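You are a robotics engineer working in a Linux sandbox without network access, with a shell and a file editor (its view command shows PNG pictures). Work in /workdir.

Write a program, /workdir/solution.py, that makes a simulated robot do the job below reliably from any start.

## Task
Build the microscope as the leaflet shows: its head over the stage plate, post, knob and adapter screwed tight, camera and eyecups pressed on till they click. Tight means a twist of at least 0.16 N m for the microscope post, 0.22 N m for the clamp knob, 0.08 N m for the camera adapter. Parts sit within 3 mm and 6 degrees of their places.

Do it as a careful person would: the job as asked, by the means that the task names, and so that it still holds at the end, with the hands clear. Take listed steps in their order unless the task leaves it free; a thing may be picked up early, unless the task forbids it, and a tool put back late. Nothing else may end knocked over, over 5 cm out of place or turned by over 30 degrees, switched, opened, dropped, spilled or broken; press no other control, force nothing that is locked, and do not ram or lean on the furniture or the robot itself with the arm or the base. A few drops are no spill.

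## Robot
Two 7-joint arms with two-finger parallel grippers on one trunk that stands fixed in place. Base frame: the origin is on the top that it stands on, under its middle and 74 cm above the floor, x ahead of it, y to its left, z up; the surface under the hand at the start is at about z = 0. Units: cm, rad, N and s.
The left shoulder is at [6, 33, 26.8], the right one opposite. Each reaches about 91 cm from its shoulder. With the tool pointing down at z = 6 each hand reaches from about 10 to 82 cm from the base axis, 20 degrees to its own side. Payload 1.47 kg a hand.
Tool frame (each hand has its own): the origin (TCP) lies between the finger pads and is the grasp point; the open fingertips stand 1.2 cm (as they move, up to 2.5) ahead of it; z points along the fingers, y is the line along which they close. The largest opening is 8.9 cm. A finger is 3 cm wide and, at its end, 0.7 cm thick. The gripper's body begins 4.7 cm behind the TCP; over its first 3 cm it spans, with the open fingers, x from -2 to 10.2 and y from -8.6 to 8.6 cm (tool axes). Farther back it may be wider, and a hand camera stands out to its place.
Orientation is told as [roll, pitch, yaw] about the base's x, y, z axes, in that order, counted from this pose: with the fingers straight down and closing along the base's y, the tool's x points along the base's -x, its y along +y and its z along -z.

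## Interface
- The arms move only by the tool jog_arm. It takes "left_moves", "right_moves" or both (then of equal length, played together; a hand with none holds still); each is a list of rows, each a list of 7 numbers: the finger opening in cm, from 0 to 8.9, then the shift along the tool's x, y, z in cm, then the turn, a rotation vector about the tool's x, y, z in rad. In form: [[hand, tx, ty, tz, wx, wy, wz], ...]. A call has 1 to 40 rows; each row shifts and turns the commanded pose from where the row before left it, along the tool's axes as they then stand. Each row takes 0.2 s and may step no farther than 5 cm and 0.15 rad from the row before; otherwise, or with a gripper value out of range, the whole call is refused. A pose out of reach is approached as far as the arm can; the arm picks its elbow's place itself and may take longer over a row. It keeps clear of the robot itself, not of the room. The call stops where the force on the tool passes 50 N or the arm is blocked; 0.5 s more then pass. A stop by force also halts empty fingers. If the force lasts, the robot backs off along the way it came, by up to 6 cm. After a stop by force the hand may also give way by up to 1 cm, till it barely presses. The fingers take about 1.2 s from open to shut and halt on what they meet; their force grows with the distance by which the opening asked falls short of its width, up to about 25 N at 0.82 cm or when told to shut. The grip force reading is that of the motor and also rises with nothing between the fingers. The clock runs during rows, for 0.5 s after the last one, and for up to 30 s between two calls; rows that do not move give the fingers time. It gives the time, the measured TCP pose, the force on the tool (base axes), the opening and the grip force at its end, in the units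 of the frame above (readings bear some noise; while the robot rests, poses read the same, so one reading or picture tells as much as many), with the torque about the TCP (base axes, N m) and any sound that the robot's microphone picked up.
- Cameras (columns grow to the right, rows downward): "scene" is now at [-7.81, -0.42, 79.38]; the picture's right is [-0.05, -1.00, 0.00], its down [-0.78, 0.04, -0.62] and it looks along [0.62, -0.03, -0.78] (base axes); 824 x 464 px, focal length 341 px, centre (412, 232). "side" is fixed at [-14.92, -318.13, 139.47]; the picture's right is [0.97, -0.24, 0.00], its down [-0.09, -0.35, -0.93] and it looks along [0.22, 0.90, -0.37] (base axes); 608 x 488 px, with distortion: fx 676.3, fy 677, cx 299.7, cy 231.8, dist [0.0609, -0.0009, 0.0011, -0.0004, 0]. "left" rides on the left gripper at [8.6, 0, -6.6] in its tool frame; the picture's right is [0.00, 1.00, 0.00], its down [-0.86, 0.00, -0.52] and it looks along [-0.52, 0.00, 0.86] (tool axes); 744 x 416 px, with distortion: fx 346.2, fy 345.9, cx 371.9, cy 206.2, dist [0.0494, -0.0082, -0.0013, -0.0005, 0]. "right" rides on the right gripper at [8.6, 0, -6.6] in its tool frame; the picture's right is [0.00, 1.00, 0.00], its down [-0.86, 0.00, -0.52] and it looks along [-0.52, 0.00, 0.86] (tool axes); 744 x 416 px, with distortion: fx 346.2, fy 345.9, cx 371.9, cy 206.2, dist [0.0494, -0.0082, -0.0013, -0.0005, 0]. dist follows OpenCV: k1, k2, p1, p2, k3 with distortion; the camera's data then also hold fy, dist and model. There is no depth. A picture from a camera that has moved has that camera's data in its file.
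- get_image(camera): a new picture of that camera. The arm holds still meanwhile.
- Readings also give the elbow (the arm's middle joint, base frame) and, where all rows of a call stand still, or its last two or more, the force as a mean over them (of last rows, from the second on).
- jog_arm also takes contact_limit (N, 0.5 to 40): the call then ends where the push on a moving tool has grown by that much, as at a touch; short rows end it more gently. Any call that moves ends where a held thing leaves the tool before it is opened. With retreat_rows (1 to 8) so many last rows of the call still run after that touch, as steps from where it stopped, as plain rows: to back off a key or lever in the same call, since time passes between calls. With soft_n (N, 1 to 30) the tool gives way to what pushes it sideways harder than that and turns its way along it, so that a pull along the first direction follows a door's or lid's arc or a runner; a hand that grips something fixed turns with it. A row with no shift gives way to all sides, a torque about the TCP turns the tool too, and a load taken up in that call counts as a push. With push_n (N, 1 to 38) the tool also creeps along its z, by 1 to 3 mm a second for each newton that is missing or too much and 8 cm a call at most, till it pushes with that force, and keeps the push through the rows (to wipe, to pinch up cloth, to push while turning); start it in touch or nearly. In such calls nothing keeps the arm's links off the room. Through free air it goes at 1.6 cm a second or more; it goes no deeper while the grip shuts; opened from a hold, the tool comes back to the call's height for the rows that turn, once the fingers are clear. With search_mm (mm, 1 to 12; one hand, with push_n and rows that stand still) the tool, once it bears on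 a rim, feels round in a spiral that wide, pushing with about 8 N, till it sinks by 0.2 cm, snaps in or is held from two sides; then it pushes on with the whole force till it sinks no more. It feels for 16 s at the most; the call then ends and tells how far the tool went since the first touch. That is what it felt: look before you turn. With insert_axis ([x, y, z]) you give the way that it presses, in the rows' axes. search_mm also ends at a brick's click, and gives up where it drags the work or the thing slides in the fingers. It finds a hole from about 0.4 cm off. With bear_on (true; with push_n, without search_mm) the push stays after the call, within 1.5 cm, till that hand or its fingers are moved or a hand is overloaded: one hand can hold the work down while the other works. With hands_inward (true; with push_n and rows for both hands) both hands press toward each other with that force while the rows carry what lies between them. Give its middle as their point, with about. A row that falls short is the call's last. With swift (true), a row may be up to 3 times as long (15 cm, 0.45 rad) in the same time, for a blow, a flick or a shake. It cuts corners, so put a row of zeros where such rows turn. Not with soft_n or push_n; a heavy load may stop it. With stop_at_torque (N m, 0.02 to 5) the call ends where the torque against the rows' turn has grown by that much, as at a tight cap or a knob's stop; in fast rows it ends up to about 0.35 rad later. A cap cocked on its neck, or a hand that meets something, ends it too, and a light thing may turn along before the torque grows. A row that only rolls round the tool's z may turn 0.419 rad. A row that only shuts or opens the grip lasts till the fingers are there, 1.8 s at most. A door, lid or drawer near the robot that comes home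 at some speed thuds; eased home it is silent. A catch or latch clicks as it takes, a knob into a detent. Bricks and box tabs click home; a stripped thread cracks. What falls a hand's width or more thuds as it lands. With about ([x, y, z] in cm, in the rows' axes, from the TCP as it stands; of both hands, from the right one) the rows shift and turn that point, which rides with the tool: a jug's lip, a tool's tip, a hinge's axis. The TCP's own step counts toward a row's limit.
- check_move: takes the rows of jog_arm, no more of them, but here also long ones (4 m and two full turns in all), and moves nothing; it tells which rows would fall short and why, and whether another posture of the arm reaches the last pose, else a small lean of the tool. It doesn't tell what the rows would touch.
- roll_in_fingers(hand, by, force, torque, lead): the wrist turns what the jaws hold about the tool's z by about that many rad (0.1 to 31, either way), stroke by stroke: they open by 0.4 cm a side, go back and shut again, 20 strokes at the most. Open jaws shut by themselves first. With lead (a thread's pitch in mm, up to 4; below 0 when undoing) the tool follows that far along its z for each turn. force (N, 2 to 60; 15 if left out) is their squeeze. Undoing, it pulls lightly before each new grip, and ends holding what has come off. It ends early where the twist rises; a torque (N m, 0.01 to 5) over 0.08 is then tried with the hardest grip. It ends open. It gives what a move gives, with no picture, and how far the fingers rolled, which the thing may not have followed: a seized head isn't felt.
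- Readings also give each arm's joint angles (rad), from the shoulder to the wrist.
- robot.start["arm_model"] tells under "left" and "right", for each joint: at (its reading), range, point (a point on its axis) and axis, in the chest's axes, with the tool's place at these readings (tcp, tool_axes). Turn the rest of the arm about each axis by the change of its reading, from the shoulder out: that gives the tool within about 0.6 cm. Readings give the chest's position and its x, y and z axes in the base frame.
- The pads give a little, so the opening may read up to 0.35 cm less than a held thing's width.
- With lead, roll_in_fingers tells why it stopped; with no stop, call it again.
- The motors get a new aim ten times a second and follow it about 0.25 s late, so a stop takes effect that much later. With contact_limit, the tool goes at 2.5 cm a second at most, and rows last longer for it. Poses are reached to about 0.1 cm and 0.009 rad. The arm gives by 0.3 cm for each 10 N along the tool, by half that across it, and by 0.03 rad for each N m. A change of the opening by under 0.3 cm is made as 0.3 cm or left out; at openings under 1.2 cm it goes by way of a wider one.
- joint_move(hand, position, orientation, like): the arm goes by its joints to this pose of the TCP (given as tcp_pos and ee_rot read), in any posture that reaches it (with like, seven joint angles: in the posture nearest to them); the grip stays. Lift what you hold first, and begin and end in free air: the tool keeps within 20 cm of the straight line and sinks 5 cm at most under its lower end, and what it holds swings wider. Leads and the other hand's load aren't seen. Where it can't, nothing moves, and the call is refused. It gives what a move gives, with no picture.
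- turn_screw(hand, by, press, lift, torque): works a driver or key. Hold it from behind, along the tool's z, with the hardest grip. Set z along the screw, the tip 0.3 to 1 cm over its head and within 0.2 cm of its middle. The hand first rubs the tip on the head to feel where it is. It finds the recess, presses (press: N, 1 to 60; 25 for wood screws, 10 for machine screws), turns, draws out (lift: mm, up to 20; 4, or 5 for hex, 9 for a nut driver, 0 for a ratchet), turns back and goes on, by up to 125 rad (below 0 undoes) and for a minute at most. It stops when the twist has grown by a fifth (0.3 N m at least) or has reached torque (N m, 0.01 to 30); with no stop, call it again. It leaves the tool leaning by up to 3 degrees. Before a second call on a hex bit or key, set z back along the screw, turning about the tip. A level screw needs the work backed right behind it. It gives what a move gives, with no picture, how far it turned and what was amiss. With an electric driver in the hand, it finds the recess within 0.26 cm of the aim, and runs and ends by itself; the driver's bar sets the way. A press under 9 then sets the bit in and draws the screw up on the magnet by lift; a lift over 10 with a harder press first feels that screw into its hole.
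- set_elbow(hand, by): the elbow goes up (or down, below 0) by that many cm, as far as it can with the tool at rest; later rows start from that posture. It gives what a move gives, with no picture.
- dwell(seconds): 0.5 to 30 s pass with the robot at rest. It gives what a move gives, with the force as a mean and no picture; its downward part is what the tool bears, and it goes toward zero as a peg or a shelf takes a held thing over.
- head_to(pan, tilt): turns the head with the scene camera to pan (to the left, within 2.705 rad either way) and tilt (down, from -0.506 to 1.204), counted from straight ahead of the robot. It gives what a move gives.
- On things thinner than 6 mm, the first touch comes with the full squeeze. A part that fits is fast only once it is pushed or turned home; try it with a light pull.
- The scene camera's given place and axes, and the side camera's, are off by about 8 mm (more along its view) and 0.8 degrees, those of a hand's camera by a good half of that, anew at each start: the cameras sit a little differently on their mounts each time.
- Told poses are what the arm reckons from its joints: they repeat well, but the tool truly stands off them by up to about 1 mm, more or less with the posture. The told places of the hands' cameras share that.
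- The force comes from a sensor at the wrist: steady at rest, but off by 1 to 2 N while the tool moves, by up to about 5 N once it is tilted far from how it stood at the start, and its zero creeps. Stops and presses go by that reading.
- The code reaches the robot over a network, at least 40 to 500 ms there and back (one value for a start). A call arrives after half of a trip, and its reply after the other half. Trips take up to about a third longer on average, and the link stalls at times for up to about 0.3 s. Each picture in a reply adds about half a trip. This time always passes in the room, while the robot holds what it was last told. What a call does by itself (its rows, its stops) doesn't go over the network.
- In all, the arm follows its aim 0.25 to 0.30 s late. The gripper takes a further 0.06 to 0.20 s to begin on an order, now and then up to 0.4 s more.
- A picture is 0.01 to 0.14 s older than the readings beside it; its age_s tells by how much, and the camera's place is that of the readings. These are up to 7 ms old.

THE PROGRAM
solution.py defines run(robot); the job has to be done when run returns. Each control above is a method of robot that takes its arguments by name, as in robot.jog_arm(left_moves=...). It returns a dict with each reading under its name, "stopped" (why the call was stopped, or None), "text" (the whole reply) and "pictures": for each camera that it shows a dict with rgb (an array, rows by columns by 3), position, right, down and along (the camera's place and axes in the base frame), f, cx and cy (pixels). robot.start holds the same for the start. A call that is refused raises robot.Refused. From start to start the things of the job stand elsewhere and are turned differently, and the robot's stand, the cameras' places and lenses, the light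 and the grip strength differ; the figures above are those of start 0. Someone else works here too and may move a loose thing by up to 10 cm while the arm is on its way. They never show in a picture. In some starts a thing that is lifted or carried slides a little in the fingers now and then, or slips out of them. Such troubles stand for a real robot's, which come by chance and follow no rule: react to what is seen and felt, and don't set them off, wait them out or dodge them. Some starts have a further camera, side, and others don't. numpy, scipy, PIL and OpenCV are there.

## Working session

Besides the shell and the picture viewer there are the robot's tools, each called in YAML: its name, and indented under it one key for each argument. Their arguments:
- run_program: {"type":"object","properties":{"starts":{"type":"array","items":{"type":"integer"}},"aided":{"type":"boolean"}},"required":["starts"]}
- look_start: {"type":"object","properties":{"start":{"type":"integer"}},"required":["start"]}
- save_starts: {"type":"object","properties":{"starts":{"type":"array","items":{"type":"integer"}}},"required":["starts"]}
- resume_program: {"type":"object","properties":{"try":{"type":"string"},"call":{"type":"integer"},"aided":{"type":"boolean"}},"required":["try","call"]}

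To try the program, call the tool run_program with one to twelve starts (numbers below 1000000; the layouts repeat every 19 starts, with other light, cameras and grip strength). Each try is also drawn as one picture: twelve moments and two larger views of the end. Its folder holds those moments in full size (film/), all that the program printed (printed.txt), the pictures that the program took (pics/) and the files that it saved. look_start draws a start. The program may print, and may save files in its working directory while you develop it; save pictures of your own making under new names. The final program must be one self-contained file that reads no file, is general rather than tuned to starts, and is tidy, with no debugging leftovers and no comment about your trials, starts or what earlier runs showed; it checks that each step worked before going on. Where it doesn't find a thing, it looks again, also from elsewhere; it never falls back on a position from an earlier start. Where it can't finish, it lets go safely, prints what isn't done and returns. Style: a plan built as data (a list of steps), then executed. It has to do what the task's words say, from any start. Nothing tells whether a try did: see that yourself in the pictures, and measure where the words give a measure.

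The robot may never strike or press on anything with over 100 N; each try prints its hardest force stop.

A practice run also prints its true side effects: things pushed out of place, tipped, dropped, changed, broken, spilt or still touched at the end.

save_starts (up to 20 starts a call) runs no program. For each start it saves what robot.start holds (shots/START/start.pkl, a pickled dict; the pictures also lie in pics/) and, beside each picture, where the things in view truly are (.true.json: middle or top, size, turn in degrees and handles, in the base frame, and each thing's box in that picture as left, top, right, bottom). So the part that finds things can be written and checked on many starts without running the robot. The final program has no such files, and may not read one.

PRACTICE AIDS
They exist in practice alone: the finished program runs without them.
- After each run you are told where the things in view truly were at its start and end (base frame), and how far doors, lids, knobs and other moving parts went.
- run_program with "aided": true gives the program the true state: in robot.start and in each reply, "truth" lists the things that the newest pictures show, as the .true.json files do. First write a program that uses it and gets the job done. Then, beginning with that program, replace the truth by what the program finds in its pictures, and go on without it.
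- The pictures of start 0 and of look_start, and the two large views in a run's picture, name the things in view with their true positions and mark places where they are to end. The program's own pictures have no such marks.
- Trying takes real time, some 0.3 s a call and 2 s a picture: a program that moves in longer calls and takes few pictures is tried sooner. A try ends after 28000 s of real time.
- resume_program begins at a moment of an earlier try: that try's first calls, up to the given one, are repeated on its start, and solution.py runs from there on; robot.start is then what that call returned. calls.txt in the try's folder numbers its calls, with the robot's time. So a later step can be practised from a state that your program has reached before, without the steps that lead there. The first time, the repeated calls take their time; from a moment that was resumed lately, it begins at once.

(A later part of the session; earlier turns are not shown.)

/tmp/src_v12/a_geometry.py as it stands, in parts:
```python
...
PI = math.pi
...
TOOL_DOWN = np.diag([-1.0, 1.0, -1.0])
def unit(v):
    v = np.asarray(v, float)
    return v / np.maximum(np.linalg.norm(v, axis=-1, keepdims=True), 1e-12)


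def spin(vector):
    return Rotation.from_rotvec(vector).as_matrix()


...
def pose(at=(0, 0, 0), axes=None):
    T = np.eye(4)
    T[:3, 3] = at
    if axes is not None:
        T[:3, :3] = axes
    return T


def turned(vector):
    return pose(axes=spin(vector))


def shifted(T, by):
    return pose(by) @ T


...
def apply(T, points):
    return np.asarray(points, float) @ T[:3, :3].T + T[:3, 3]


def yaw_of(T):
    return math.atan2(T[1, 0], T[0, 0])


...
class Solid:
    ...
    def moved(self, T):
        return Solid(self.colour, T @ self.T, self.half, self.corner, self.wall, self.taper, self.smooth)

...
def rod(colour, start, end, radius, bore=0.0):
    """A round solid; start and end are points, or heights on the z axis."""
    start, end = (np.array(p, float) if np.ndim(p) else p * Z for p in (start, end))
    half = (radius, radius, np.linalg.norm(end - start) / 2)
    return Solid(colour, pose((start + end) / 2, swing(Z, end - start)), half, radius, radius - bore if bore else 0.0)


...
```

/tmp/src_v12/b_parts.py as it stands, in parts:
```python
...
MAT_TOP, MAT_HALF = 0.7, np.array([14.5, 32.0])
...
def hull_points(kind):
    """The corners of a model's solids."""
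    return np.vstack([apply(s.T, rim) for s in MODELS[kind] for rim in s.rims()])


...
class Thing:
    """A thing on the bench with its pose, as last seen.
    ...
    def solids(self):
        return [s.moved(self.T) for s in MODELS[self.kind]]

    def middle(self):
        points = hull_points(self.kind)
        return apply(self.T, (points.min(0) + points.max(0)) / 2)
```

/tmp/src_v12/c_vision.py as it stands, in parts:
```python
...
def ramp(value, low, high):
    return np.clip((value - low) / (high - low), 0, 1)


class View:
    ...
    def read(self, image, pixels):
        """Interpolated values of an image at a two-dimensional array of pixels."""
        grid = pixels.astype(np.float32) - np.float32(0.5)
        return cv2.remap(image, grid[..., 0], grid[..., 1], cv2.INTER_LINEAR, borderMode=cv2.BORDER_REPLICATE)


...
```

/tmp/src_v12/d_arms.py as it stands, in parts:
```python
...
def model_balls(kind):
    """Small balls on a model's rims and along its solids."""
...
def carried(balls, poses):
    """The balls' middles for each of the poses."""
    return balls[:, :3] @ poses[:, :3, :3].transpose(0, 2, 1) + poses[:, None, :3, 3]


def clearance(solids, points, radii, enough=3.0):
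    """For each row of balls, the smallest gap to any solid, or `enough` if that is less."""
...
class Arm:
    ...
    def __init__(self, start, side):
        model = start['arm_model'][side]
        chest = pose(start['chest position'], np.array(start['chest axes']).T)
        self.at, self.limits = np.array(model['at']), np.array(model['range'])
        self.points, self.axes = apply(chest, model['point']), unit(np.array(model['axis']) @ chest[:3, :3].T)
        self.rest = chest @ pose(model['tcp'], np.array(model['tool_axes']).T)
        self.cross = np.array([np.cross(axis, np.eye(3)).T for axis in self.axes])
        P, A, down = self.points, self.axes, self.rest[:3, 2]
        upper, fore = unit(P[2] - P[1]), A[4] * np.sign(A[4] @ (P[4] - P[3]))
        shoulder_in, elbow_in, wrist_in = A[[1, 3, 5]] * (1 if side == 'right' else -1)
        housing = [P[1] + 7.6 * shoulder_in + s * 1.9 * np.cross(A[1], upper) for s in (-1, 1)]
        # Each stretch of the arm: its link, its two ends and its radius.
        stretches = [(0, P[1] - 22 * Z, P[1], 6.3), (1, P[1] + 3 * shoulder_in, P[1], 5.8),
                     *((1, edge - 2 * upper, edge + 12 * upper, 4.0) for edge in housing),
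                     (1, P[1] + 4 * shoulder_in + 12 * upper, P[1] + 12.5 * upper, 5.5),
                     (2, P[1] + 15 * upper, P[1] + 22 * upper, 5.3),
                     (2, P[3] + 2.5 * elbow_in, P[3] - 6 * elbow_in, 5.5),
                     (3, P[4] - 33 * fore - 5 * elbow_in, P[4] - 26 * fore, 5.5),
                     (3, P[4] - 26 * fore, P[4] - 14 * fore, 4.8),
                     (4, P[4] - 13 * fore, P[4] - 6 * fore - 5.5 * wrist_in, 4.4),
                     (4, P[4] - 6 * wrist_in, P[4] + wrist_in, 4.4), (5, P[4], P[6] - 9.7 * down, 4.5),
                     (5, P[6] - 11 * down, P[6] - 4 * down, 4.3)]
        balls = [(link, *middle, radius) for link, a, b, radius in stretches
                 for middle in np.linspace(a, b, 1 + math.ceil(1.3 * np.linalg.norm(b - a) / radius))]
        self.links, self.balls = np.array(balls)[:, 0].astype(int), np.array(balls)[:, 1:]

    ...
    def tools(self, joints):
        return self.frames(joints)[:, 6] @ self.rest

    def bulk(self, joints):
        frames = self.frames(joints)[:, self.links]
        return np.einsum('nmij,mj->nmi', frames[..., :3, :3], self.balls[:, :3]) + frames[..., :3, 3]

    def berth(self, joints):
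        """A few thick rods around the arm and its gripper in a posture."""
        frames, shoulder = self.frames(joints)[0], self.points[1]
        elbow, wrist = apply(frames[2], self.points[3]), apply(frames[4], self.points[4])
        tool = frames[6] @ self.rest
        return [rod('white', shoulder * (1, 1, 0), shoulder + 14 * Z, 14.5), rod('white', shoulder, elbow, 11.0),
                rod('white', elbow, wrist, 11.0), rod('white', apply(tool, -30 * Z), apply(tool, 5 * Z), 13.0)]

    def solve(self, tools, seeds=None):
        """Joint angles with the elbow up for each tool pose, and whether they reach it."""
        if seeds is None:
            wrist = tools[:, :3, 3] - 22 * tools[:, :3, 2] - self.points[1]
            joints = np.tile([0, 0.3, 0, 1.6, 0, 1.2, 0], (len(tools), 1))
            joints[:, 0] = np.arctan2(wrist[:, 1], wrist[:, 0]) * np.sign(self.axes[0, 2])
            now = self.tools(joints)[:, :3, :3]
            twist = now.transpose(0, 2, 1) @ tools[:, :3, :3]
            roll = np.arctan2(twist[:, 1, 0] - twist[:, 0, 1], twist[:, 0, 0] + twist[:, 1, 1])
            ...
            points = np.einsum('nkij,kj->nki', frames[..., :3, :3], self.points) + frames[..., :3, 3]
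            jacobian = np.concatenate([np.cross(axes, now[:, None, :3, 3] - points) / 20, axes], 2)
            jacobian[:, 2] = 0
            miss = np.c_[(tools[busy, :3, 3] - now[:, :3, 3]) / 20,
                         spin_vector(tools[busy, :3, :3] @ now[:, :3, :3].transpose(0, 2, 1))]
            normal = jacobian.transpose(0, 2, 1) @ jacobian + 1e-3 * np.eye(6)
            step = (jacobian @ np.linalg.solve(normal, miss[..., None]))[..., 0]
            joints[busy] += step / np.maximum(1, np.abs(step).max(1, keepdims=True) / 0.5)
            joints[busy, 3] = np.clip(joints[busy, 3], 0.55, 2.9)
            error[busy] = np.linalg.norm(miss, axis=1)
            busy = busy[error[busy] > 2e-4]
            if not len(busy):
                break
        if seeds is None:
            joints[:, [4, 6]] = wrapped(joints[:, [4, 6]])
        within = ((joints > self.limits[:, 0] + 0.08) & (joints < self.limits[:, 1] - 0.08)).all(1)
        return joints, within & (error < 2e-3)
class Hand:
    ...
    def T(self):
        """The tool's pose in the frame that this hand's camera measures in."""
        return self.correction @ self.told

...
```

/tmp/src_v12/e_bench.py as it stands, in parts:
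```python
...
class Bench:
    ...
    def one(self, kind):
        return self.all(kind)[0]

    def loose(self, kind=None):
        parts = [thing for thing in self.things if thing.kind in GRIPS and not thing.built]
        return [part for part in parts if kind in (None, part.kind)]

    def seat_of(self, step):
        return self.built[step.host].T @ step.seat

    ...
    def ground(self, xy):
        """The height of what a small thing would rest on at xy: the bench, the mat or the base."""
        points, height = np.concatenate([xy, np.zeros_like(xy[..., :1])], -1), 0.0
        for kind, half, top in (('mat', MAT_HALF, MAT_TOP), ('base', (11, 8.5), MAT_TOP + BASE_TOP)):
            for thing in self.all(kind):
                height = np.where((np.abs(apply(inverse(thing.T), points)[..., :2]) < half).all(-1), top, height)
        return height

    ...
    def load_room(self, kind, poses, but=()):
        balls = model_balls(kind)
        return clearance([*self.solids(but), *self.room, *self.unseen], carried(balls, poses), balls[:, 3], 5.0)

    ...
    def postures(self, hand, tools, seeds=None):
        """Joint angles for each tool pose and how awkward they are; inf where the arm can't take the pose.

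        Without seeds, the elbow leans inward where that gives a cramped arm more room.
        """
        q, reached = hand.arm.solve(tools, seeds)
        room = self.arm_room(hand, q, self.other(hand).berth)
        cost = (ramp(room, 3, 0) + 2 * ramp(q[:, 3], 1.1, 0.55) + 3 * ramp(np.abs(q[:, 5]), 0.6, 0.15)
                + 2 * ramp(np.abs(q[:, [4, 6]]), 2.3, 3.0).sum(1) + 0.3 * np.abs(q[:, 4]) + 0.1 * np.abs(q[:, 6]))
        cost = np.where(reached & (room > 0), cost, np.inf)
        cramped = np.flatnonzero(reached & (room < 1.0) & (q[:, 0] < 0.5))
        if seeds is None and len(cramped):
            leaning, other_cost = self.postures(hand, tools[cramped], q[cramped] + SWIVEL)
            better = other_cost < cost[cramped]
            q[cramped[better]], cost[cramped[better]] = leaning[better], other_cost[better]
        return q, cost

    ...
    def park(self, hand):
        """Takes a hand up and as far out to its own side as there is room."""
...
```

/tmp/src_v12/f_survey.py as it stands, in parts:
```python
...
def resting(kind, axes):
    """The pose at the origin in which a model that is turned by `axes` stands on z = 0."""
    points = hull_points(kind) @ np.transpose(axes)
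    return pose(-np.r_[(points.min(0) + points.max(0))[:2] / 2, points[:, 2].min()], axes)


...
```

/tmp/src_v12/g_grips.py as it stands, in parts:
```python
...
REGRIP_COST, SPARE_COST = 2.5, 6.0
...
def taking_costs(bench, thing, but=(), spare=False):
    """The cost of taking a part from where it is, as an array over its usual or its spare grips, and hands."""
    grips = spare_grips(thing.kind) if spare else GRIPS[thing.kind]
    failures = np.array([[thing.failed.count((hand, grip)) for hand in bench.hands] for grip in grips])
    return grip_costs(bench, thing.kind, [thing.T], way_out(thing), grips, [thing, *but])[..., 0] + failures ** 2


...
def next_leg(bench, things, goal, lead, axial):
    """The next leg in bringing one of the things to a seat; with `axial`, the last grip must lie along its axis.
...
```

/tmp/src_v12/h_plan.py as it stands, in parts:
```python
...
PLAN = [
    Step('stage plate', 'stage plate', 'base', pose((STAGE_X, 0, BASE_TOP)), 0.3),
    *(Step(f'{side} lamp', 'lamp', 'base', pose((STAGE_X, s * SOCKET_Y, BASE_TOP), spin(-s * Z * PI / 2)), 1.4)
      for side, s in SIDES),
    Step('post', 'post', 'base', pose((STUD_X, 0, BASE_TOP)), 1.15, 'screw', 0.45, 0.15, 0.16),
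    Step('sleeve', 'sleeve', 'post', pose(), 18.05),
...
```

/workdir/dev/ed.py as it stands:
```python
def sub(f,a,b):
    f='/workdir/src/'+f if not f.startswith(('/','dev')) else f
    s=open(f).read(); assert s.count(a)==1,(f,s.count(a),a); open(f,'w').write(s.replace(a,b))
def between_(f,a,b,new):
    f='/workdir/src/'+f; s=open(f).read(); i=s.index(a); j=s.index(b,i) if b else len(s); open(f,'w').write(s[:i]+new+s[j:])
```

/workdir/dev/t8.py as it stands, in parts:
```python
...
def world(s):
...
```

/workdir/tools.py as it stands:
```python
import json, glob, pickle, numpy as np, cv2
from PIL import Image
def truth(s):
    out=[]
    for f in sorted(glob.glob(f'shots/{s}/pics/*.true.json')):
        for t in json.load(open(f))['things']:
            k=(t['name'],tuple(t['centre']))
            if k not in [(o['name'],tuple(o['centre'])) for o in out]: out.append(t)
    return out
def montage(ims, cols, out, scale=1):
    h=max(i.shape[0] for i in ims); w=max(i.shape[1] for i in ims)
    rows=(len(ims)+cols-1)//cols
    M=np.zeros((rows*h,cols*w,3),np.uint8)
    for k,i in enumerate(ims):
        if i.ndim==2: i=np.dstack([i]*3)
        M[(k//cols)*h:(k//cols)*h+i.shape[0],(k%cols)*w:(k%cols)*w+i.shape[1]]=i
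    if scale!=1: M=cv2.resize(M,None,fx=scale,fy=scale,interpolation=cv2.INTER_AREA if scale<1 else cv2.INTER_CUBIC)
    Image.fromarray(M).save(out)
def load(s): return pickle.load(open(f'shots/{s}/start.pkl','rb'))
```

```bash
cd /workdir && python3 - <<'E'
exec(open('/workdir/dev/ed.py').read())
sub('d_arms.py','''        stretches = [(0, P[1] - 22 * Z, P[1], 6.3), (1, P[1] + 3 * shoulder_in, P[1], 5.8),
                     *((1, edge - 2 * upper, edge + 12 * upper, 4.0) for edge in housing),
                     (1, P[1] + 4 * shoulder_in + 12 * upper, P[1] + 12.5 * upper, 5.5),
                     (2, P[1] + 15 * upper, P[1] + 22 * upper, 5.3),
                     (2, P[3] + 2.5 * elbow_in, P[3] - 6 * elbow_in, 5.5),
                     (3, P[4] - 33 * fore - 5 * elbow_in, P[4] - 26 * fore, 5.5),
                     (3, P[4] - 26 * fore, P[4] - 14 * fore, 4.8),
                     (4, P[4] - 13 * fore, P[4] - 6 * fore - 5.5 * wrist_in, 4.4),
                     (4, P[4] - 6 * wrist_in, P[4] + wrist_in, 4.4), (5, P[4], P[6] - 9.7 * down, 4.5),
                     (5, P[6] - 11 * down, P[6] - 4 * down, 4.3)]
        balls = [(link, *middle, radius) for link, a, b, radius in stretches
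''','''        self.stretches = [(0, P[1] - 22 * Z, P[1], 6.3), (1, P[1] + 3 * shoulder_in, P[1], 5.8),
                          *((1, edge - 2 * upper, edge + 12 * upper, 4.0) for edge in housing),
                          (1, P[1] + 4 * shoulder_in + 12 * upper, P[1] + 12.5 * upper, 5.5),
                          (2, P[1] + 15 * upper, P[1] + 22 * upper, 5.3),
                          (2, P[3] + 2.5 * elbow_in, P[3] - 6 * elbow_in, 5.5),
                          (3, P[4] - 33 * fore - 5 * elbow_in, P[4] - 26 * fore, 5.5),
                          (3, P[4] - 26 * fore, P[4] - 14 * fore, 4.8),
                          (4, P[4] - 13 * fore, P[4] - 6 * fore - 5.5 * wrist_in, 4.4),
                          (4, P[4] - 6 * wrist_in, P[4] + wrist_in, 4.4), (5, P[4], P[6] - 9.7 * down, 4.5),
                          (5, P[6] - 11 * down, P[6] - 4 * down, 4.3)]
        balls = [(link, *middle, radius) for link, a, b, radius in self.stretches
''')
between_('d_arms.py','    def berth(self, joints):','    def solve(','''    def berth(self, joints):
        """Rods around the arm and its gripper in a posture, with room to spare."""
        frames = self.frames(joints)[0]
        rods = [rod('white', -30, 5, 13.0).moved(frames[6] @ self.rest)]
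        for link, a, b, radius in self.stretches:
            beyond = unit(b - a) * (radius + 1)
            rods.append(rod('white', a - beyond, b + beyond, radius + 3.2).moved(frames[link]))
        return rods

''')
E
cat dev/ed.py; sed -n 118,135p src/d_arms.py
cat > dev/t62.py <<'E'
from env import *
from t8 import world
import time
def parked(s):
    b=world(s)
    for h in b.hands: b.park(h)
    return b
if __name__=='__main__':
    b=parked(15); pl=b.one('stage plate'); print([h.joints for h in b.hands])
    print(b.one('leaflet').T[:3,3])
    b.things=[t for t in b.things if t.kind!='knob']
    for x in np.arange(14,34,2.5):
        line=f'{x:5.1f} '
        for y in np.arange(50,20,-2.5):
            pl.T=pose((x,y,0)); 
            if b.load_room('stage plate',shifted(pl.T,0.3*Z)[None],[pl])[0]<0: line+='    xx   '; continue
            c=taking_costs(b,pl).min(0); line+=' %3.0f/%-3.0f '%tuple(np.minimum(c,99))
        print(line)
E
python3 dev/t62.py
```

```text
def sub(f,a,b):
    f='/workdir/src/'+f if not f.startswith(('/','dev')) else f
    s=open(f).read(); assert s.count(a)==1,(f,s.count(a),a); open(f,'w').write(s.replace(a,b))
def between_(f,a,b,new):
    f='/workdir/src/'+f; s=open(f).read(); i=s.index(a); j=s.index(b,i) if b else len(s); open(f,'w').write(s[:i]+new+s[j:])
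    def tools(self, joints):
        return self.frames(joints)[:, 6] @ self.rest

    def bulk(self, joints):
        frames = self.frames(joints)[:, self.links]
        return np.einsum('nmij,mj->nmi', frames[..., :3, :3], self.balls[:, :3]) + frames[..., :3, 3]

    def berth(self, joints):
        """Rods around the arm and its gripper in a posture, with room to spare."""
        frames = self.frames(joints)[0]
        rods = [rod('white', -30, 5, 13.0).moved(frames[6] @ self.rest)]
        for link, a, b, radius in self.stretches:
            beyond = unit(b - a) * (radius + 1)
            rods.append(rod('white', a - beyond, b + beyond, radius + 3.2).moved(frames[link]))
        return rods

    def solve(self, tools, seeds=None):
        """Joint angles with the elbow up for each tool pose, and whether they reach it."""
[array([ 0.92, -0.58, -0.6 ,  1.76, -0.33,  1.87, -2.05]), array([-0.56, -0.48,  0.  ,  1.94,  0.  ,  1.68, -2.13])]
[19.02  6.8   0.  ]
 14.0   99/99    99/99    99/99    99/99    99/99    99/99    99/99    99/99    99/99    99/99    99/99    99/99  
 16.5   99/99    99/99    99/99    99/99    99/99    99/99    99/99    99/99    99/99    99/99    99/99    99/99  
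 19.0   99/99    99/99    99/99    99/99    99/99    99/99    99/99    99/99    99/99    99/99    99/99    99/99  
 21.5   99/99    99/99    99/99    99/99    99/99    99/5     99/4     99/99    99/99    99/99    99/99    99/99  
 24.0   99/99    99/99    99/99    99/99    99/99    99/4     99/3     99/2     99/99    99/99    99/99    99/99  
 26.5   99/99    99/99    99/99    99/99    99/4     99/3     99/2     99/1       xx       xx       xx       xx   
 29.0   99/99     3/99     2/99     2/99     2/99     2/2     99/3     99/2       xx       xx       xx       xx   
 31.5   99/99     3/99     2/99     2/99     2/99     2/3       xx       xx       xx       xx       xx       xx   
```

```bash
cd /workdir && cat > dev/t63.py <<'E'
from env import *
import matplotlib; matplotlib.use('Agg'); import matplotlib.pyplot as plt
E
python3 -c "import matplotlib" 2>&1; cat > dev/t63.py <<'E'
from env import *
from t8 import world
im=np.full((700,1200,3),255,np.uint8); P=lambda x,y:(int(600-y*10),int(800-x*10))
col={'stage plate':(0,0,0),'lamp':(0,0,255),'knob':(255,0,0),'adapter':(0,160,0),'camera':(255,0,255)}
rows=[]
for s in range(19):
    b=world(s); m=b.one('mat').T[:3,3]; lf=b.one('leaflet').T
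    print(s,m.round(1),'yaw %.2f'%yaw_of(b.one('mat').T),'leaflet',lf[:2,3].round(1),'%.2f'%yaw_of(lf),' '.join(f"{t.kind[:4]}({t.middle()[0]:.0f},{t.middle()[1]:.0f})" for t in b.things if t.kind in col))
    for t in b.things:
        if t.kind in col: cv2.circle(im,P(*t.middle()[:2]),6,col[t.kind],-1)
    cv2.rectangle(im,P(m[0]-MAT_HALF[0],m[1]-MAT_HALF[1]),P(m[0]+MAT_HALF[0],m[1]+MAT_HALF[1]),(200,220,200))
for y in(33,-33): cv2.circle(im,P(6,y),225,(120,120,120))
Image.fromarray(im).save('/tmp/m.png')
E
python3 dev/t63.py
```

```text
Traceback (most recent call last):
  File "<string>", line 1, in <module>
    import matplotlib
ModuleNotFoundError: No module named 'matplotlib'
0 [51.3 -8.   0. ] yaw 0.00 leaflet [ 25.8 -18.6] 0.00 came(52,30) knob(68,24) stag(67,13) adap(48,19) lamp(68,-27) lamp(60,-40)
1 [51.6 12.1 -0. ] yaw -0.01 leaflet [21.8  1.7] 0.12 came(70,23) knob(50,52) stag(43,41) adap(61,45) lamp(70,-15) lamp(57,-12)
2 [51.6  2.  -0. ] yaw -0.00 leaflet [21.5 -1.9] -0.07 came(43,28) knob(42,37) stag(64,41) adap(60,28) lamp(68,-22) lamp(66,-13)
3 [51.6  2.   0. ] yaw 0.00 leaflet [21.3 -6.9] -0.04 came(70,-2) knob(70,20) stag(30,31) adap(47,38) lamp(70,-21) lamp(54,-30)
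4 [51.3  2.   0. ] yaw -0.00 leaflet [20.6  3.4] -0.15 came(53,35) knob(67,22) stag(45,33) adap(69,13) lamp(56,-23) lamp(66,-4)
5 [51.6 -8.  -0. ] yaw -0.01 leaflet [23.2  0.3] -0.01 came(60,25) knob(51,31) stag(40,20) adap(69,-7) lamp(67,-30) lamp(63,-23)
6 [51.5  2.1 -0. ] yaw 0.00 leaflet [20.7 -3.4] -0.03 came(53,33) knob(65,39) stag(36,36) adap(70,25) lamp(65,-16) lamp(67,4)
7 [51.7  1.9 -0. ] yaw -0.01 leaflet [21.1 -2.6] 0.05 came(67,33) knob(57,35) stag(47,38) adap(69,14) lamp(69,-1) lamp(63,-21)
8 [51.6 -8.1 -0. ] yaw -0.01 leaflet [21.3 -6. ] 0.06 came(66,21) knob(44,26) stag(52,20) adap(66,-10) lamp(70,-38) lamp(60,-34)
9 [46.3  1.8  0. ] yaw -0.00 leaflet [19.5 -5.6] -0.02 came(37,27) knob(65,7) stag(33,36) adap(55,40) lamp(62,-25) lamp(62,-4)
10 [51.6  1.9 -0. ] yaw -0.00 leaflet [20.  -3.9] -0.16 came(52,35) knob(68,11) stag(36,31) adap(69,3) lamp(58,-29) lamp(67,-30)
11 [51.4  1.9 -0. ] yaw -0.00 leaflet [19.8 -3.6] -0.19 came(50,36) knob(61,35) stag(33,24) adap(67,12) lamp(68,-16) lamp(66,-12)Traceback (most recent call last):
  File "/workdir/dev/t63.py", line 7, in <module>
    b=world(s); m=b.one('mat').T[:3,3]; lf=b.one('leaflet').T
                  ^^^^^
AttributeError: 'NoneType' object has no attribute 'one'
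```

View /tmp/m.png

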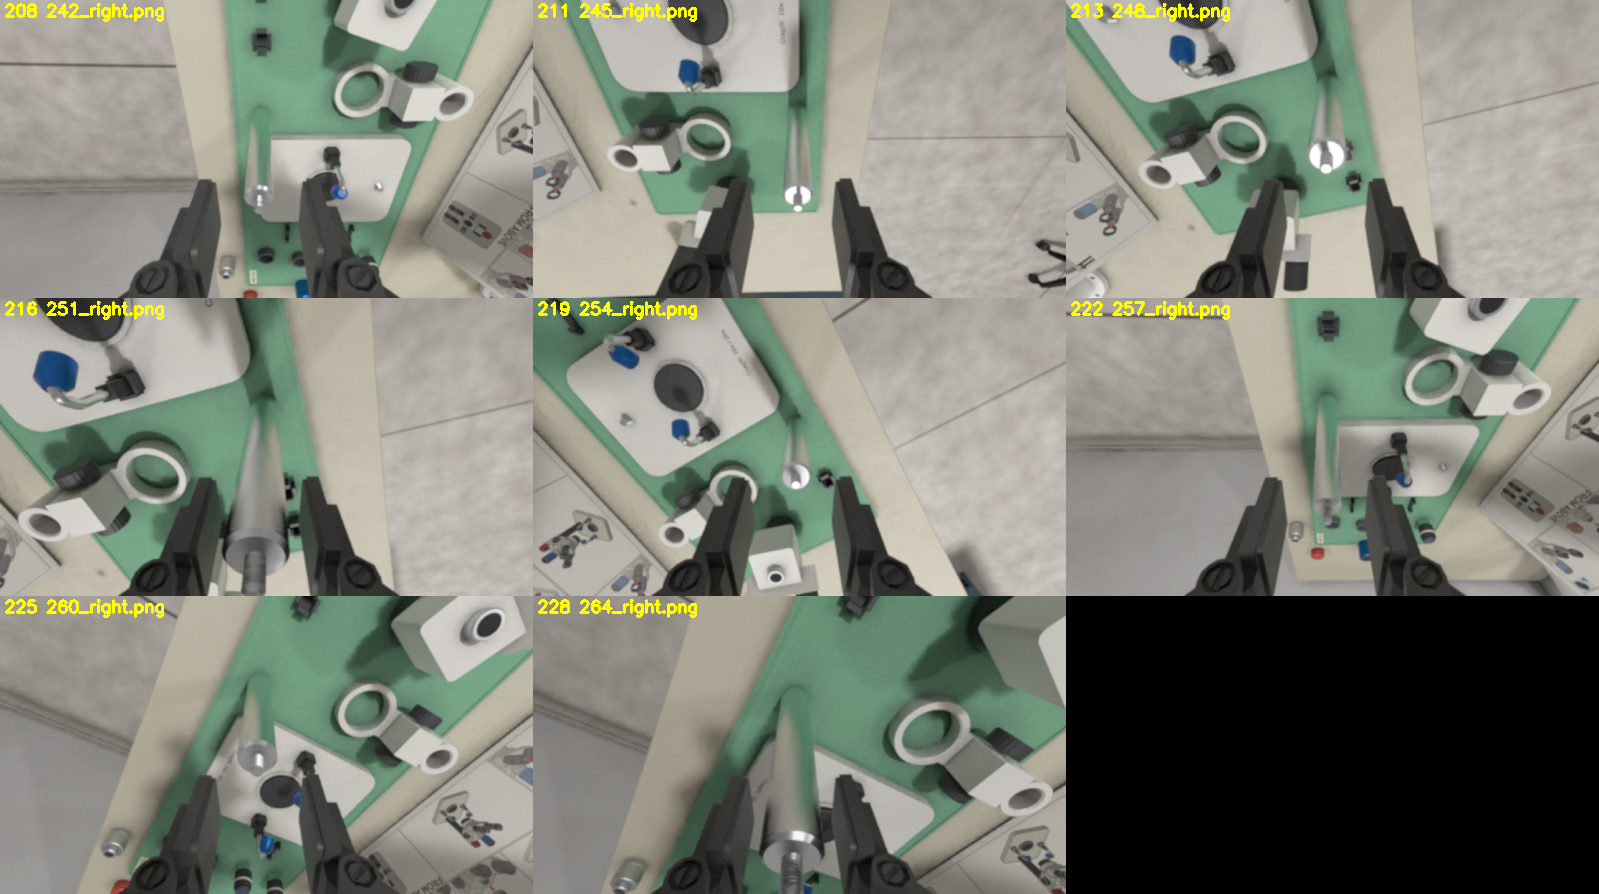

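```bash
cd /workdir && python3 - <<'E'
import glob,pickle,os
for f in sorted(glob.glob('runs/*/check.pkl')):
    s=int(f.split('start')[1].split('/')[0])
    if s%19==12:
        c=pickle.load(open(f,'rb'))
        if 'stage plate' in c:
            print(f); pickle.dump([(t[0],t[1]) for t in c['stage plate']['things']],open('dev/world12.pkl','wb'))
E
ls dev/world12.pkl && python3 dev/t63.py | tail -7
```

```text
runs/027_start50/check.pkl
dev/world12.pkl
12 [51.6 -3.   0. ] yaw 0.00 leaflet [20.2 -0.5] -0.17 came(70,23) knob(55,23) stag(51,31) adap(38,23) lamp(68,-33) lamp(53,-29)
13 [51.5 -7.8  0. ] yaw -0.01 leaflet [22.1 -1.2] 0.02 came(61,24) knob(51,29) stag(38,24) adap(69,16) lamp(68,-7) lamp(58,-34)
14 [51.7  1.9  0. ] yaw -0.00 leaflet [20.4  2.6] -0.19 came(69,29) knob(68,20) stag(39,34) adap(54,41) lamp(37,-26) lamp(71,8)
15 [46.5  1.8  0. ] yaw -0.01 leaflet [19.   6.8] -0.01 came(64,18) knob(39,37) stag(25,35) adap(62,27) lamp(28,-26) lamp(65,-7)
16 [51.5  2.2 -0. ] yaw 0.01 leaflet [20.2 -4.4] 0.08 came(49,39) knob(60,40) stag(32,30) adap(70,22) lamp(70,-6) lamp(66,9)
17 [51.6 -7.9  0. ] yaw 0.00 leaflet [22.4 -0.7] 0.15 came(64,20) knob(70,-7) stag(48,23) adap(55,22) lamp(69,-27) lamp(59,-32)
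18 [51.3 -8.2 -0. ] yaw -0.00 leaflet [ 22.6 -13.1] 0.01 came(70,15) knob(60,19) stag(40,20) adap(57,30) lamp(70,-2) lamp(71,-18)
```

View /tmp/m.png

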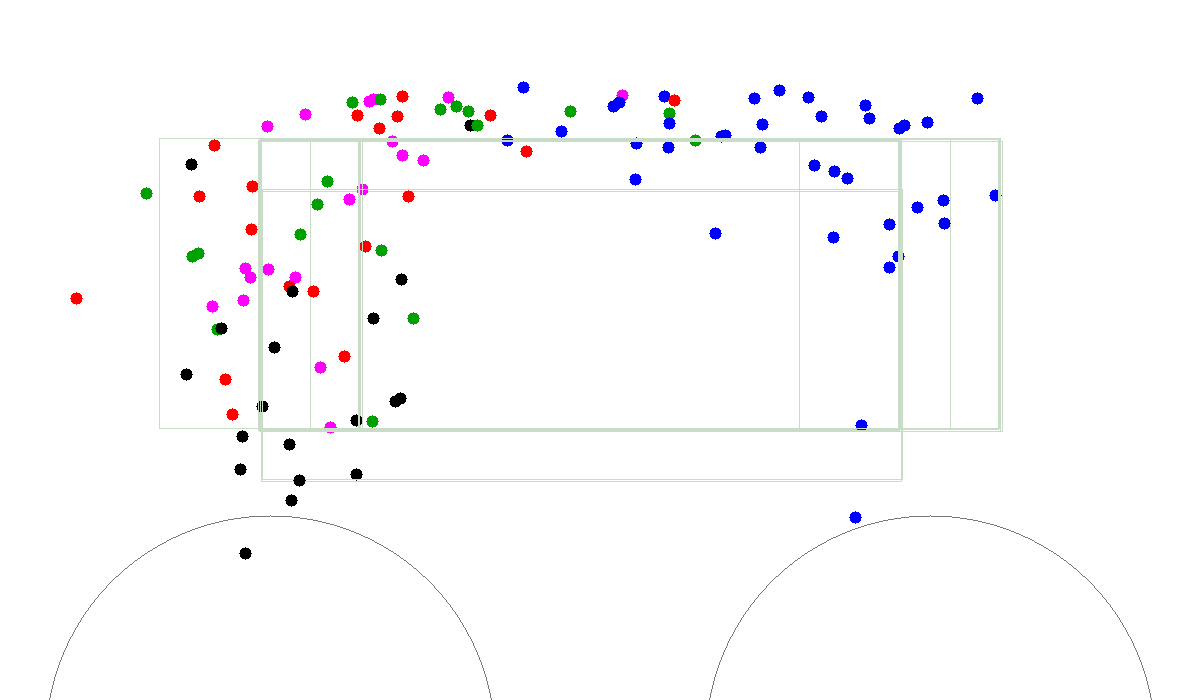

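```bash
cd /workdir && cat > dev/t64.py <<'E'
from env import *
from t62 import parked
b=parked(15); arm=b.hands[0].arm
def selfgap(q):
    B=arm.bulk(q)[0]; r=arm.balls[:,3]; L=arm.links
    d=np.linalg.norm(B[:,None]-B,axis=-1)-r[:,None]-r
    return d[np.ix_(L<=1,L>=4)].min(), d[np.ix_(L<=2,L>=4)].min()
for j4 in (2.7,2.8,2.9,2.95,3.0,3.05):
    for z in (0.5,):
        best=None
        for j2 in np.arange(-1.5,1.0,0.005):
            for s in (1,):
                q=np.array([0,j2,0,j4,0,0,0.]); 
                T=arm.tools(q)[0]; a=np.arctan2(T[0,2],-T[2,2])
                for sg in(1,-1):
                    q[5]=sg*a; T=arm.tools(q)[0]
                    if T[2,2]<-0.999 and (best is None or abs(T[2,3]-z)<best[0]): best=(abs(T[2,3]-z),q.copy(),T[0,3]-6)
        print(j4,z,best,selfgap(best[1]))
# swivel
for r in (22,19,16,13):
  for q3 in (0,-0.4,-0.8,-1.2,-1.57,0.8,1.57):
    T=pose((6+r,33,0.5),TOOL_DOWN); seed=np.array([-q3,0.5,q3,2.6,0,1.0,0])
    q,ok=arm.solve(T[None],seed); print(r,q3,ok,q[0],np.round(selfgap(q[0]),1) if ok[0] else '')
E
python3 dev/t64.py
```

```text
2.7 0.5 (np.float64(0.014787550677979766), array([0.  , 0.12, 0.  , 2.7 , 0.  , 0.32, 0.  ]), np.float64(34.47487893345949)) (np.float64(11.453633049987692), np.float64(11.453633049987692))
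2.8 0.5 (np.float64(0.0231586411813538), array([0.  , 0.05, 0.  , 2.8 , 0.  , 0.29, 0.  ]), np.float64(31.553212958779604)) (np.float64(9.776645924353515), np.float64(9.776645924353515))
2.9 0.5 (np.float64(0.022031103150702336), array([ 0.  , -0.03,  0.  ,  2.9 ,  0.  ,  0.27,  0.  ]), np.float64(28.59131101051433)) (np.float64(8.063956160391351), np.float64(8.063956160391351))
2.95 0.5 (np.float64(0.015588167275865317), array([ 0.  , -0.07,  0.  ,  2.95,  0.  ,  0.26,  0.  ]), np.float64(27.100190256263446)) (np.float64(7.196820282120532), np.float64(7.196820282120532))
3.0 0.5 (np.float64(0.03506234134058417), array([ 0.  , -0.11,  0.  ,  3.  ,  0.  ,  0.25,  0.  ]), np.float64(25.602117219491923)) (np.float64(6.324110219963989), np.float64(6.324110219963989))
3.05 0.5 (np.float64(0.035202787528071156), array([ 0.  , -0.16,  0.  ,  3.05,  0.  ,  0.25,  0.  ]), np.float64(24.11549205489254)) (np.float64(5.447243093719031), np.float64(5.447243093719031))
22 0 [False] [ 0.   -0.41  0.    2.9   0.    0.39 -3.14] 
22 -0.4 [False] [ 0.23 -0.4  -0.4   2.9  -0.41  0.39  3.38] 
22 -0.8 [False] [ 0.52 -0.39 -0.8   2.9  -0.75  0.42  3.6 ] 
22 -1.2 [False] [ 0.83 -0.48 -1.2   2.9  -1.06  0.52  3.81] 
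22 -1.57 [False] [ 2.08  1.13 -1.57  2.9   1.5   1.13  2.25] 
22 0.8 [False] [-0.51 -0.39  0.8   2.9   0.74  0.42 -3.6 ] 
22 1.57 [False] [-2.08  1.13  1.57  2.9  -1.5   1.13 -2.24] 
19 0 [False] [ 0.   -5.75  0.    2.9  -0.    5.15 -3.14] 
19 -0.4 [False] [ 0.43 -4.22 -0.4   2.9  -1.01  3.6   3.02] 
19 -0.8 [False] [-0.34 -1.77 -0.8   2.9  -0.8   1.46  3.13] 
19 -1.2 [False] [ 0.52 -0.94 -1.2   2.9  -1.25  0.92  3.75] 
19 -1.57 [False] [ 2.41  1.09 -1.57  2.9   1.46  1.12  2.34] 
19 0.8 [False] [ 0.31 -1.74  0.8   2.9   0.81  1.44 -3.15] 
19 1.57 [False] [-2.41  1.09  1.57  2.9  -1.46  1.13 -2.34] 
16 0 [False] [ 0.   -8.67  0.    2.9   0.    8.22 -3.14] 
16 -0.4 [False] [ 2.7  -3.24 -0.4   2.81 -0.1   3.57  6.15] 
16 -0.8 [False] [ 2.23 -3.29 -0.8   2.82 -0.25  3.57  5.94] 
16 -1.2 [False] [ 1.3  -3.35 -1.2   2.87 -0.28  3.43  5.44] 
16 -1.57 [False] [ 7.73  1.39 -1.57  2.9   1.52  1.31  7.07] 
16 0.8 [False] [-2.23 -3.29  0.8   2.82  0.25  3.57 -5.94] 
16 1.57 [False] [-7.81  1.39  1.57  2.9  -1.51  1.32 -7.22] 
13 0 [False] [ 0.06 -9.67  0.    2.9  -0.03  9.19 -3.11] 
13 -0.4 [False] [-0.06 -6.78 -0.4   2.9  -0.75  6.35  3.28] 
13 -0.8 [False] [ 2.06 -3.49 -0.8   2.9  -0.55  3.63  5.47] 
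13 -1.2 [False] [-4.54 -3.29 -1.2   2.86 -0.39  3.47 -0.57] 
13 -1.57 [False] [ 8.96  1.41 -1.57  2.9   1.61  1.38  8.78] 
13 0.8 [False] [-2.06 -3.49  0.8   2.9   0.55  3.63 -5.47] 
13 1.57 [False] [-8.97  1.41  1.57  2.9  -1.61  1.39 -8.78] 
```

```bash
cd /workdir && python3 - <<'E'
exec(open('/workdir/dev/ed.py').read())
sub('d_arms.py','0.55, 2.9)','0.55, 3.05)')
sub('e_bench.py','''        cost = (ramp(room, 3, 0) + 2 * ramp(q[:, 3], 1.1, 0.55) + 3 * ramp(np.abs(q[:, 5]), 0.6, 0.15)
                + 2 * ramp(np.abs(q[:, [4, 6]]), 2.3, 3.0).sum(1) + 0.3 * np.abs(q[:, 4]) + 0.1 * np.abs(q[:, 6]))
''','''        cost = (ramp(room, 3, 0) + 2 * ramp(q[:, 3], 1.1, 0.55) + 2 * ramp(q[:, 3], 2.85, 3.05)
                + 3 * ramp(np.abs(q[:, 5]), 0.6, 0.15) + 2 * ramp(np.abs(q[:, [4, 6]]), 2.3, 3.0).sum(1)
                + 0.3 * np.abs(q[:, 4]) + 0.1 * np.abs(q[:, 6]))
''')
E
python3 dev/t62.py; sed -i 's/^from t8 import world/from t62 import parked as world/' dev/t10.py dev/t28.py; (timeout 560 python3 dev/t10.py 0 1 2 3 4 5 6 7 8 9 > /tmp/a.txt & timeout 560 python3 dev/t10.py 15 10 11 12 13 14 16 17 18 > /tmp/b.txt; wait); cat /tmp/a.txt /tmp/b.txt
```

```text
[array([ 0.92, -0.58, -0.6 ,  1.76, -0.33,  1.87, -2.05]), array([-0.56, -0.48,  0.  ,  1.94,  0.  ,  1.68, -2.13])]
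[19.02  6.8   0.  ]
 14.0   99/99    99/99    99/99    99/99    99/99    99/99    99/99    99/99    99/99    99/99    99/99    99/99  
 16.5   99/99    99/99    99/99    99/99    99/99    99/99    99/99    99/99    99/99    99/99    99/99    99/99  
 19.0   99/99    99/99    99/99    99/99    99/99    99/99    99/99    99/99    99/99    99/99    99/99    99/99  
 21.5   99/99    99/99    99/99    99/99    99/99    99/5     99/4     99/99    99/99    99/99    99/99    99/99  
 24.0   99/99     5/99     4/99     4/99     4/99    99/4     99/3     99/2     99/99    99/99    99/99    99/99  
 26.5   99/99     4/99     3/99     3/99     3/4      3/3      3/2      4/1       xx       xx       xx       xx   
 29.0    7/99     3/99     2/99     2/99     2/99     2/2      2/3      3/2       xx       xx       xx       xx   
 31.5   99/99     3/99     2/99     2/99     2/99     2/3       xx       xx       xx       xx       xx       xx   
0  stag:L0/3 lamp:R54/9^R0/1 lamp:R126/15>R37/6 post:L52/5>L0/0 slee:R37/1 focu:L0/0 knob:L0/1 head:R0/1 adap:L0/1 came:L14/1 eyep:L46/2 eyep:R37/2 eyec:L54/2 eyec:L54/2 31s
1  stag:L0/3 lamp:R37/8^L0/1 lamp:R74/8>R46/2 post:R52/4>R0/0 slee:L37/1 focu:L0/1 knob:L0/1 head:L0/0 adap:L0/1 came:L0/1 eyep:L37/2 eyep:L46/3 eyec:L46/2 eyec:L46/2 33s
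2  stag:L0/2 lamp:R106/15>R46/8^R0/1 lamp:R126/14>R46/4 post:R52/5>R0/0 slee:R37/1 focu:L0/1 knob:L0/2 head:R0/0 adap:L0/0 came:R14/1 eyep:L46/2 eyep:L46/2 eyec:L46/2 eyec:L54/3 36s
3  stag:L11/8>L0/1 lamp:R74/9>R46/2 lamp:R74/11>R46/3 post:R43/4>R0/0 slee:R37/1 focu:L0/1 knob:L0/0 head:L0/0 adap:L0/1 came:R14/2 eyep:L46/2 eyep:L46/2 eyec:L54/2 eyec:R46/3 36s
4  stag:L0/3 lamp:L54/9>L29/3 lamp:R90/9>R46/3 post:R52/4>R0/0 slee:R37/1 focu:L0/1 knob:L0/1 head:R0/0 adap:L0/1 came:L0/0 eyep:L46/2 eyep:L46/2 eyec:L46/2 eyec:R46/2 34s
5  stag:L0/3 lamp:R69/11^R0/1 lamp:R90/9>L46/3 post:L52/5>L0/0 slee:R37/1 focu:L0/0 knob:L0/2 head:R0/1 adap:R0/1 came:L14/1 eyep:L46/2 eyep:R37/3 eyec:L54/2 eyec:L54/3 32s
6  stag:L0/4 lamp:L29/3 lamp:[sleeve]R37/-18>R46/3 post:R52/5>R0/0 slee:R37/1 focu:L0/0 knob:L0/1 head:R0/0 adap:L0/0 came:L0/0 eyep:L46/2 eyep:R46/2 eyec:L46/2 eyec:L46/2 24s
7  stag:L0/3 lamp:R46/8^L0/1 lamp:R90/10>L46/3 post:R52/4>R0/0 slee:R37/1 focu:L0/1 knob:L0/1 head:R0/0 adap:L0/0 came:L0/0 eyep:L46/2 eyep:R46/2 eyec:L46/2 eyec:L54/2 29s
8  stag:L0/1 lamp:R46/8^R0/1 lamp:R74/11>L46/3 post:L52/5>L0/0 slee:R37/1 focu:L0/0 knob:L0/2 head:R0/0 adap:R14/5>R0/1 came:L0/1 eyep:R46/2 eyep:R37/2 eyec:L54/2 eyec:L54/3 34s
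9  stag:L0/4 lamp:L90/12>L37/4 lamp:R90/12>R46/3 post:L52/5>L0/0 slee:R37/1 focu:L0/1 knob:L0/1 head:R0/0 adap:L0/0 came:L14/1 eyep:L46/2 eyep:L46/2 eyec:L46/2 eyec:R37/3 28s
15  stag:R11/9>R0/2 lamp:L29/3 lamp:L90/9>L46/3 post:R52/4>R0/0 slee:R37/1 focu:L0/1 knob:L0/3 head:R0/0 adap:L0/2 came:L0/1 eyep:R37/2 eyep:L46/2 eyec:L46/2 eyec:R37/3 26s
10  stag:L11/9>L0/2 lamp:R46/7^L0/1 lamp:R106/11>R46/3 post:R52/5>R0/0 slee:L37/1 focu:R0/1 knob:L0/1 head:R0/0 adap:L0/2 came:L0/0 eyep:L46/2 eyep:L46/2 eyec:L46/2 eyec:L54/2 35s
11  stag:L0/5 lamp:[sleeve]L37/-12>R90/20>R46/8^L0/1 lamp:R76/21>L46/3 post:R52/5>R0/0 slee:L37/1 focu:R0/2 knob:L0/1 head:R0/0 adap:L0/2 came:L0/0 eyep:L46/2 eyep:L46/2 eyec:L46/2 eyec:L54/2 43s
12  stag:L0/2 lamp:R46/9^R0/1 lamp:R106/11>R54/4 post:L52/5>L0/0 slee:R37/1 focu:L0/0 knob:L0/1 head:R0/1 adap:L0/1 came:L0/0 eyep:L46/2 eyep:R37/3 eyec:L46/2 eyec:L54/3 32s
13  stag:L0/3 lamp:R90/14>R46/7^R0/1 lamp:R74/10>L46/2 post:L52/5>L0/0 slee:R37/1 focu:L0/0 knob:L0/2 head:R0/0 adap:L0/1 came:L0/1 eyep:R37/2 eyep:R37/2 eyec:L54/2 eyec:R46/2 38s
14  stag:L0/3 lamp:L106/8>L29/3 lamp:L74/8>L46/2 post:R52/4>R0/0 slee:R37/1 focu:L0/0 knob:L0/1 head:R0/0 adap:L0/0 came:L0/0 eyep:L46/2 eyep:L46/3 eyec:L46/2 eyec:R46/3 33s
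16  stag:L0/5 lamp:L126/12>L29/5 lamp:R106/10>R46/3 post:R52/5>R0/0 slee:R37/1 focu:R0/1 knob:L0/1 head:R0/0 adap:L0/0 came:L0/1 eyep:L46/2 eyep:R46/2 eyec:L46/2 eyec:L54/3 32s
17  stag:L0/2 lamp:R90/13>R46/7^R0/1 lamp:R90/13>R46/4 post:L52/5>L0/0 slee:R37/1 focu:L0/0 knob:R0/1 head:R0/0 adap:L0/1 came:L0/1 eyep:R46/2 eyep:R37/2 eyec:L54/2 eyec:L54/2 31s
18  stag:L0/3 lamp:L46/7^L0/1 lamp:R90/9>L46/3 post:L52/4>L0/0 slee:R37/1 focu:L0/1 knob:L0/1 head:R0/0 adap:L0/1 came:L0/0 eyep:L46/2 eyep:R37/2 eyec:L54/2 eyec:L54/2 29s
```

```bash
cd /workdir && grep -h "not where it was\|found again\|again " runs/0[2-4]*/notes.txt | awk '{$1="";print}' | cut -c1-70 | sort | uniq -c | sort -rn | head -40; grep -h "Setback" runs/04[7-9]*/printed.txt | sort | uniq -c
cat > dev/t65.py <<'E'
# Monte Carlo: parts shifted by up to 10 cm, easel varied.  usage: t65.py seed0 seed1
from env import *
from t62 import parked
import time
steps=[s for s in PLAN if isinstance(s,Step)]
def scene(seed):
    rng=np.random.default_rng(seed); lay=int(rng.choice([*range(19),9,15,15,9,1]))
    bench=parked(lay); bench.built={'base':bench.one('base')}; m=bench.one('mat').T[:3,3]; lf=bench.one('leaflet'); was=lf.T
    for _ in range(30):
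        lf.T=pose((was[0,3]+rng.uniform(-1.5,1.5),m[1]+rng.uniform(-11,9),0),spin(Z*rng.uniform(-0.2,0.2)))
        if min(clearance(lf.solids(),carried(model_balls(t.kind),t.T[None]),model_balls(t.kind)[:,3],9.0)[0] for t in bench.loose())>2.5 and apply(lf.T,hull_points('leaflet'))[:,0].max()<m[0]-15: break
    else: lf.T=was
    k=rng.choice([i for i,s in enumerate(steps) if s.kind in('stage plate','lamp','knob','adapter','camera')]+[0,0])
    for s in steps[:k]:
        th=bench.loose(s.kind)[0]; th.T=bench.seat_of(s); th.built=True; bench.built[s.name]=th
    step=steps[k]; th=bench.loose(step.kind)[0]; T0=th.T; mid=th.middle()*(1,1,0)
    for _ in range(300):
        d=spin(Z*rng.uniform(0,2*PI))@X*rng.uniform(3,10)
        T=pose(mid+d)@turned(Z*rng.uniform(0,2*PI))@pose(-mid)@T0; pts=apply(T,hull_points(th.kind)); g=bench.ground(pts[:,:2])
        if np.ptp(g)>0 or g[0]>1 or pts[:,0].max()>m[0]+20.5 or pts[:,1].max()>m[1]+50: continue
        if th.kind=='lamp': T=pose(mid+d+Z*g[0])@resting('lamp',T[:3,:3]); T=shifted(T,(mid+d-Thing('lamp',T).middle())*(1,1,0))
        else: T=pose((*T[:2,3],g[0]),spin(Z*yaw_of(T)))
        th.T=T
        if clearance(bench.solids([th,bench.one('mat')]),carried(model_balls(th.kind),T[None]),model_balls(th.kind)[:,3],9.0)[0]>1.5: break
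    else: th.T=T0
    return lay,bench,step,th
if __name__=='__main__':
  for seed in range(int(sys.argv[1]),int(sys.argv[2])):
    lay,bench,step,th=scene(seed); t0=time.time()
    line=f'{seed} L{lay} {step.name} {th.middle().round(1)} easel {bench.one("leaflet").T[:2,3].round(1)}: '; goal=bench.seat_of(step)
    for k in range(7):
        w=next_leg(bench,[th],goal,goal[:3,2]*step.lead,step.join=='screw')
        if not np.isfinite(w.cost): line+='FAIL'; break
        if w.cost<0: line+=f'[{w.thing.kind}]'
        line+=f"{w.hand.side[0].upper()}{'s' if w.grip.cost>=SPARE_COST else ''}{w.cost:.0f}"
        if w.T is goal: break
        w.thing.T=w.T; line+='^' if w.in_seat else '>'
        if not w.in_seat: w.thing.T=shifted(w.T,-Z*(apply(w.T,hull_points(w.thing.kind))[:,2].min()-float(bench.ground(w.T[:2,3]))))
    else: line+='LOOP'
    print(line,'%.0fs'%(time.time()-t0),flush=True)
E
(timeout 560 python3 dev/t65.py 0 200 > /tmp/a.txt 2>&1 & timeout 560 python3 dev/t65.py 200 400 > /tmp/b.txt 2>&1; wait); cat /tmp/a.txt /tmp/b.txt | wc -l; cat /tmp/a.txt /tmp/b.txt | grep "FAIL\|LOOP\|Error"
```

```text
      1  TROUBLE the lamp is not where it was None ['', '']
      1  TROUBLE the eyepiece is not where it was None ['', 'snap']
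      1  TROUBLE the eyecup is not where it was None ['snap', '']
      1  TROUBLE the eyecup is not where it was
      1  TROUBLE the adapter is not where it was None ['', '']
      1 Setback with the clamp knob: the fingers missed the knob.
      6 Setback with the stage plate: the fingers find no way to it.
400
41 L15 stage plate [18.2 38.5  0.4] easel [19.7  8. ]: FAIL 2s
75 L15 left lamp [ 20.7 -21.    0.8] easel [18.  4.]: FAIL 3s
124 L15 stage plate [19.5 32.2  0.4] easel [19.5  9.5]: FAIL 1s
135 L11 camera adapter [68.3 16.4  1.9] easel [19.2  8.9]: FAIL 13s
146 L15 stage plate [19.6 30.3  0.4] easel [18.9  7.3]: FAIL 1s
276 L15 stage plate [22.7 30.3  0.4] easel [18.7  5.6]: FAIL 1s
289 L15 stage plate [16.8 37.1  0.4] easel [17.8  4.3]: FAIL 2s
315 L15 stage plate [25.1 45.4  0.4] easel [18.2  6.5]: FAIL 3s
360 L15 stage plate [20.1 36.8  0.4] easel [20.2  8.7]: FAIL 1s
```

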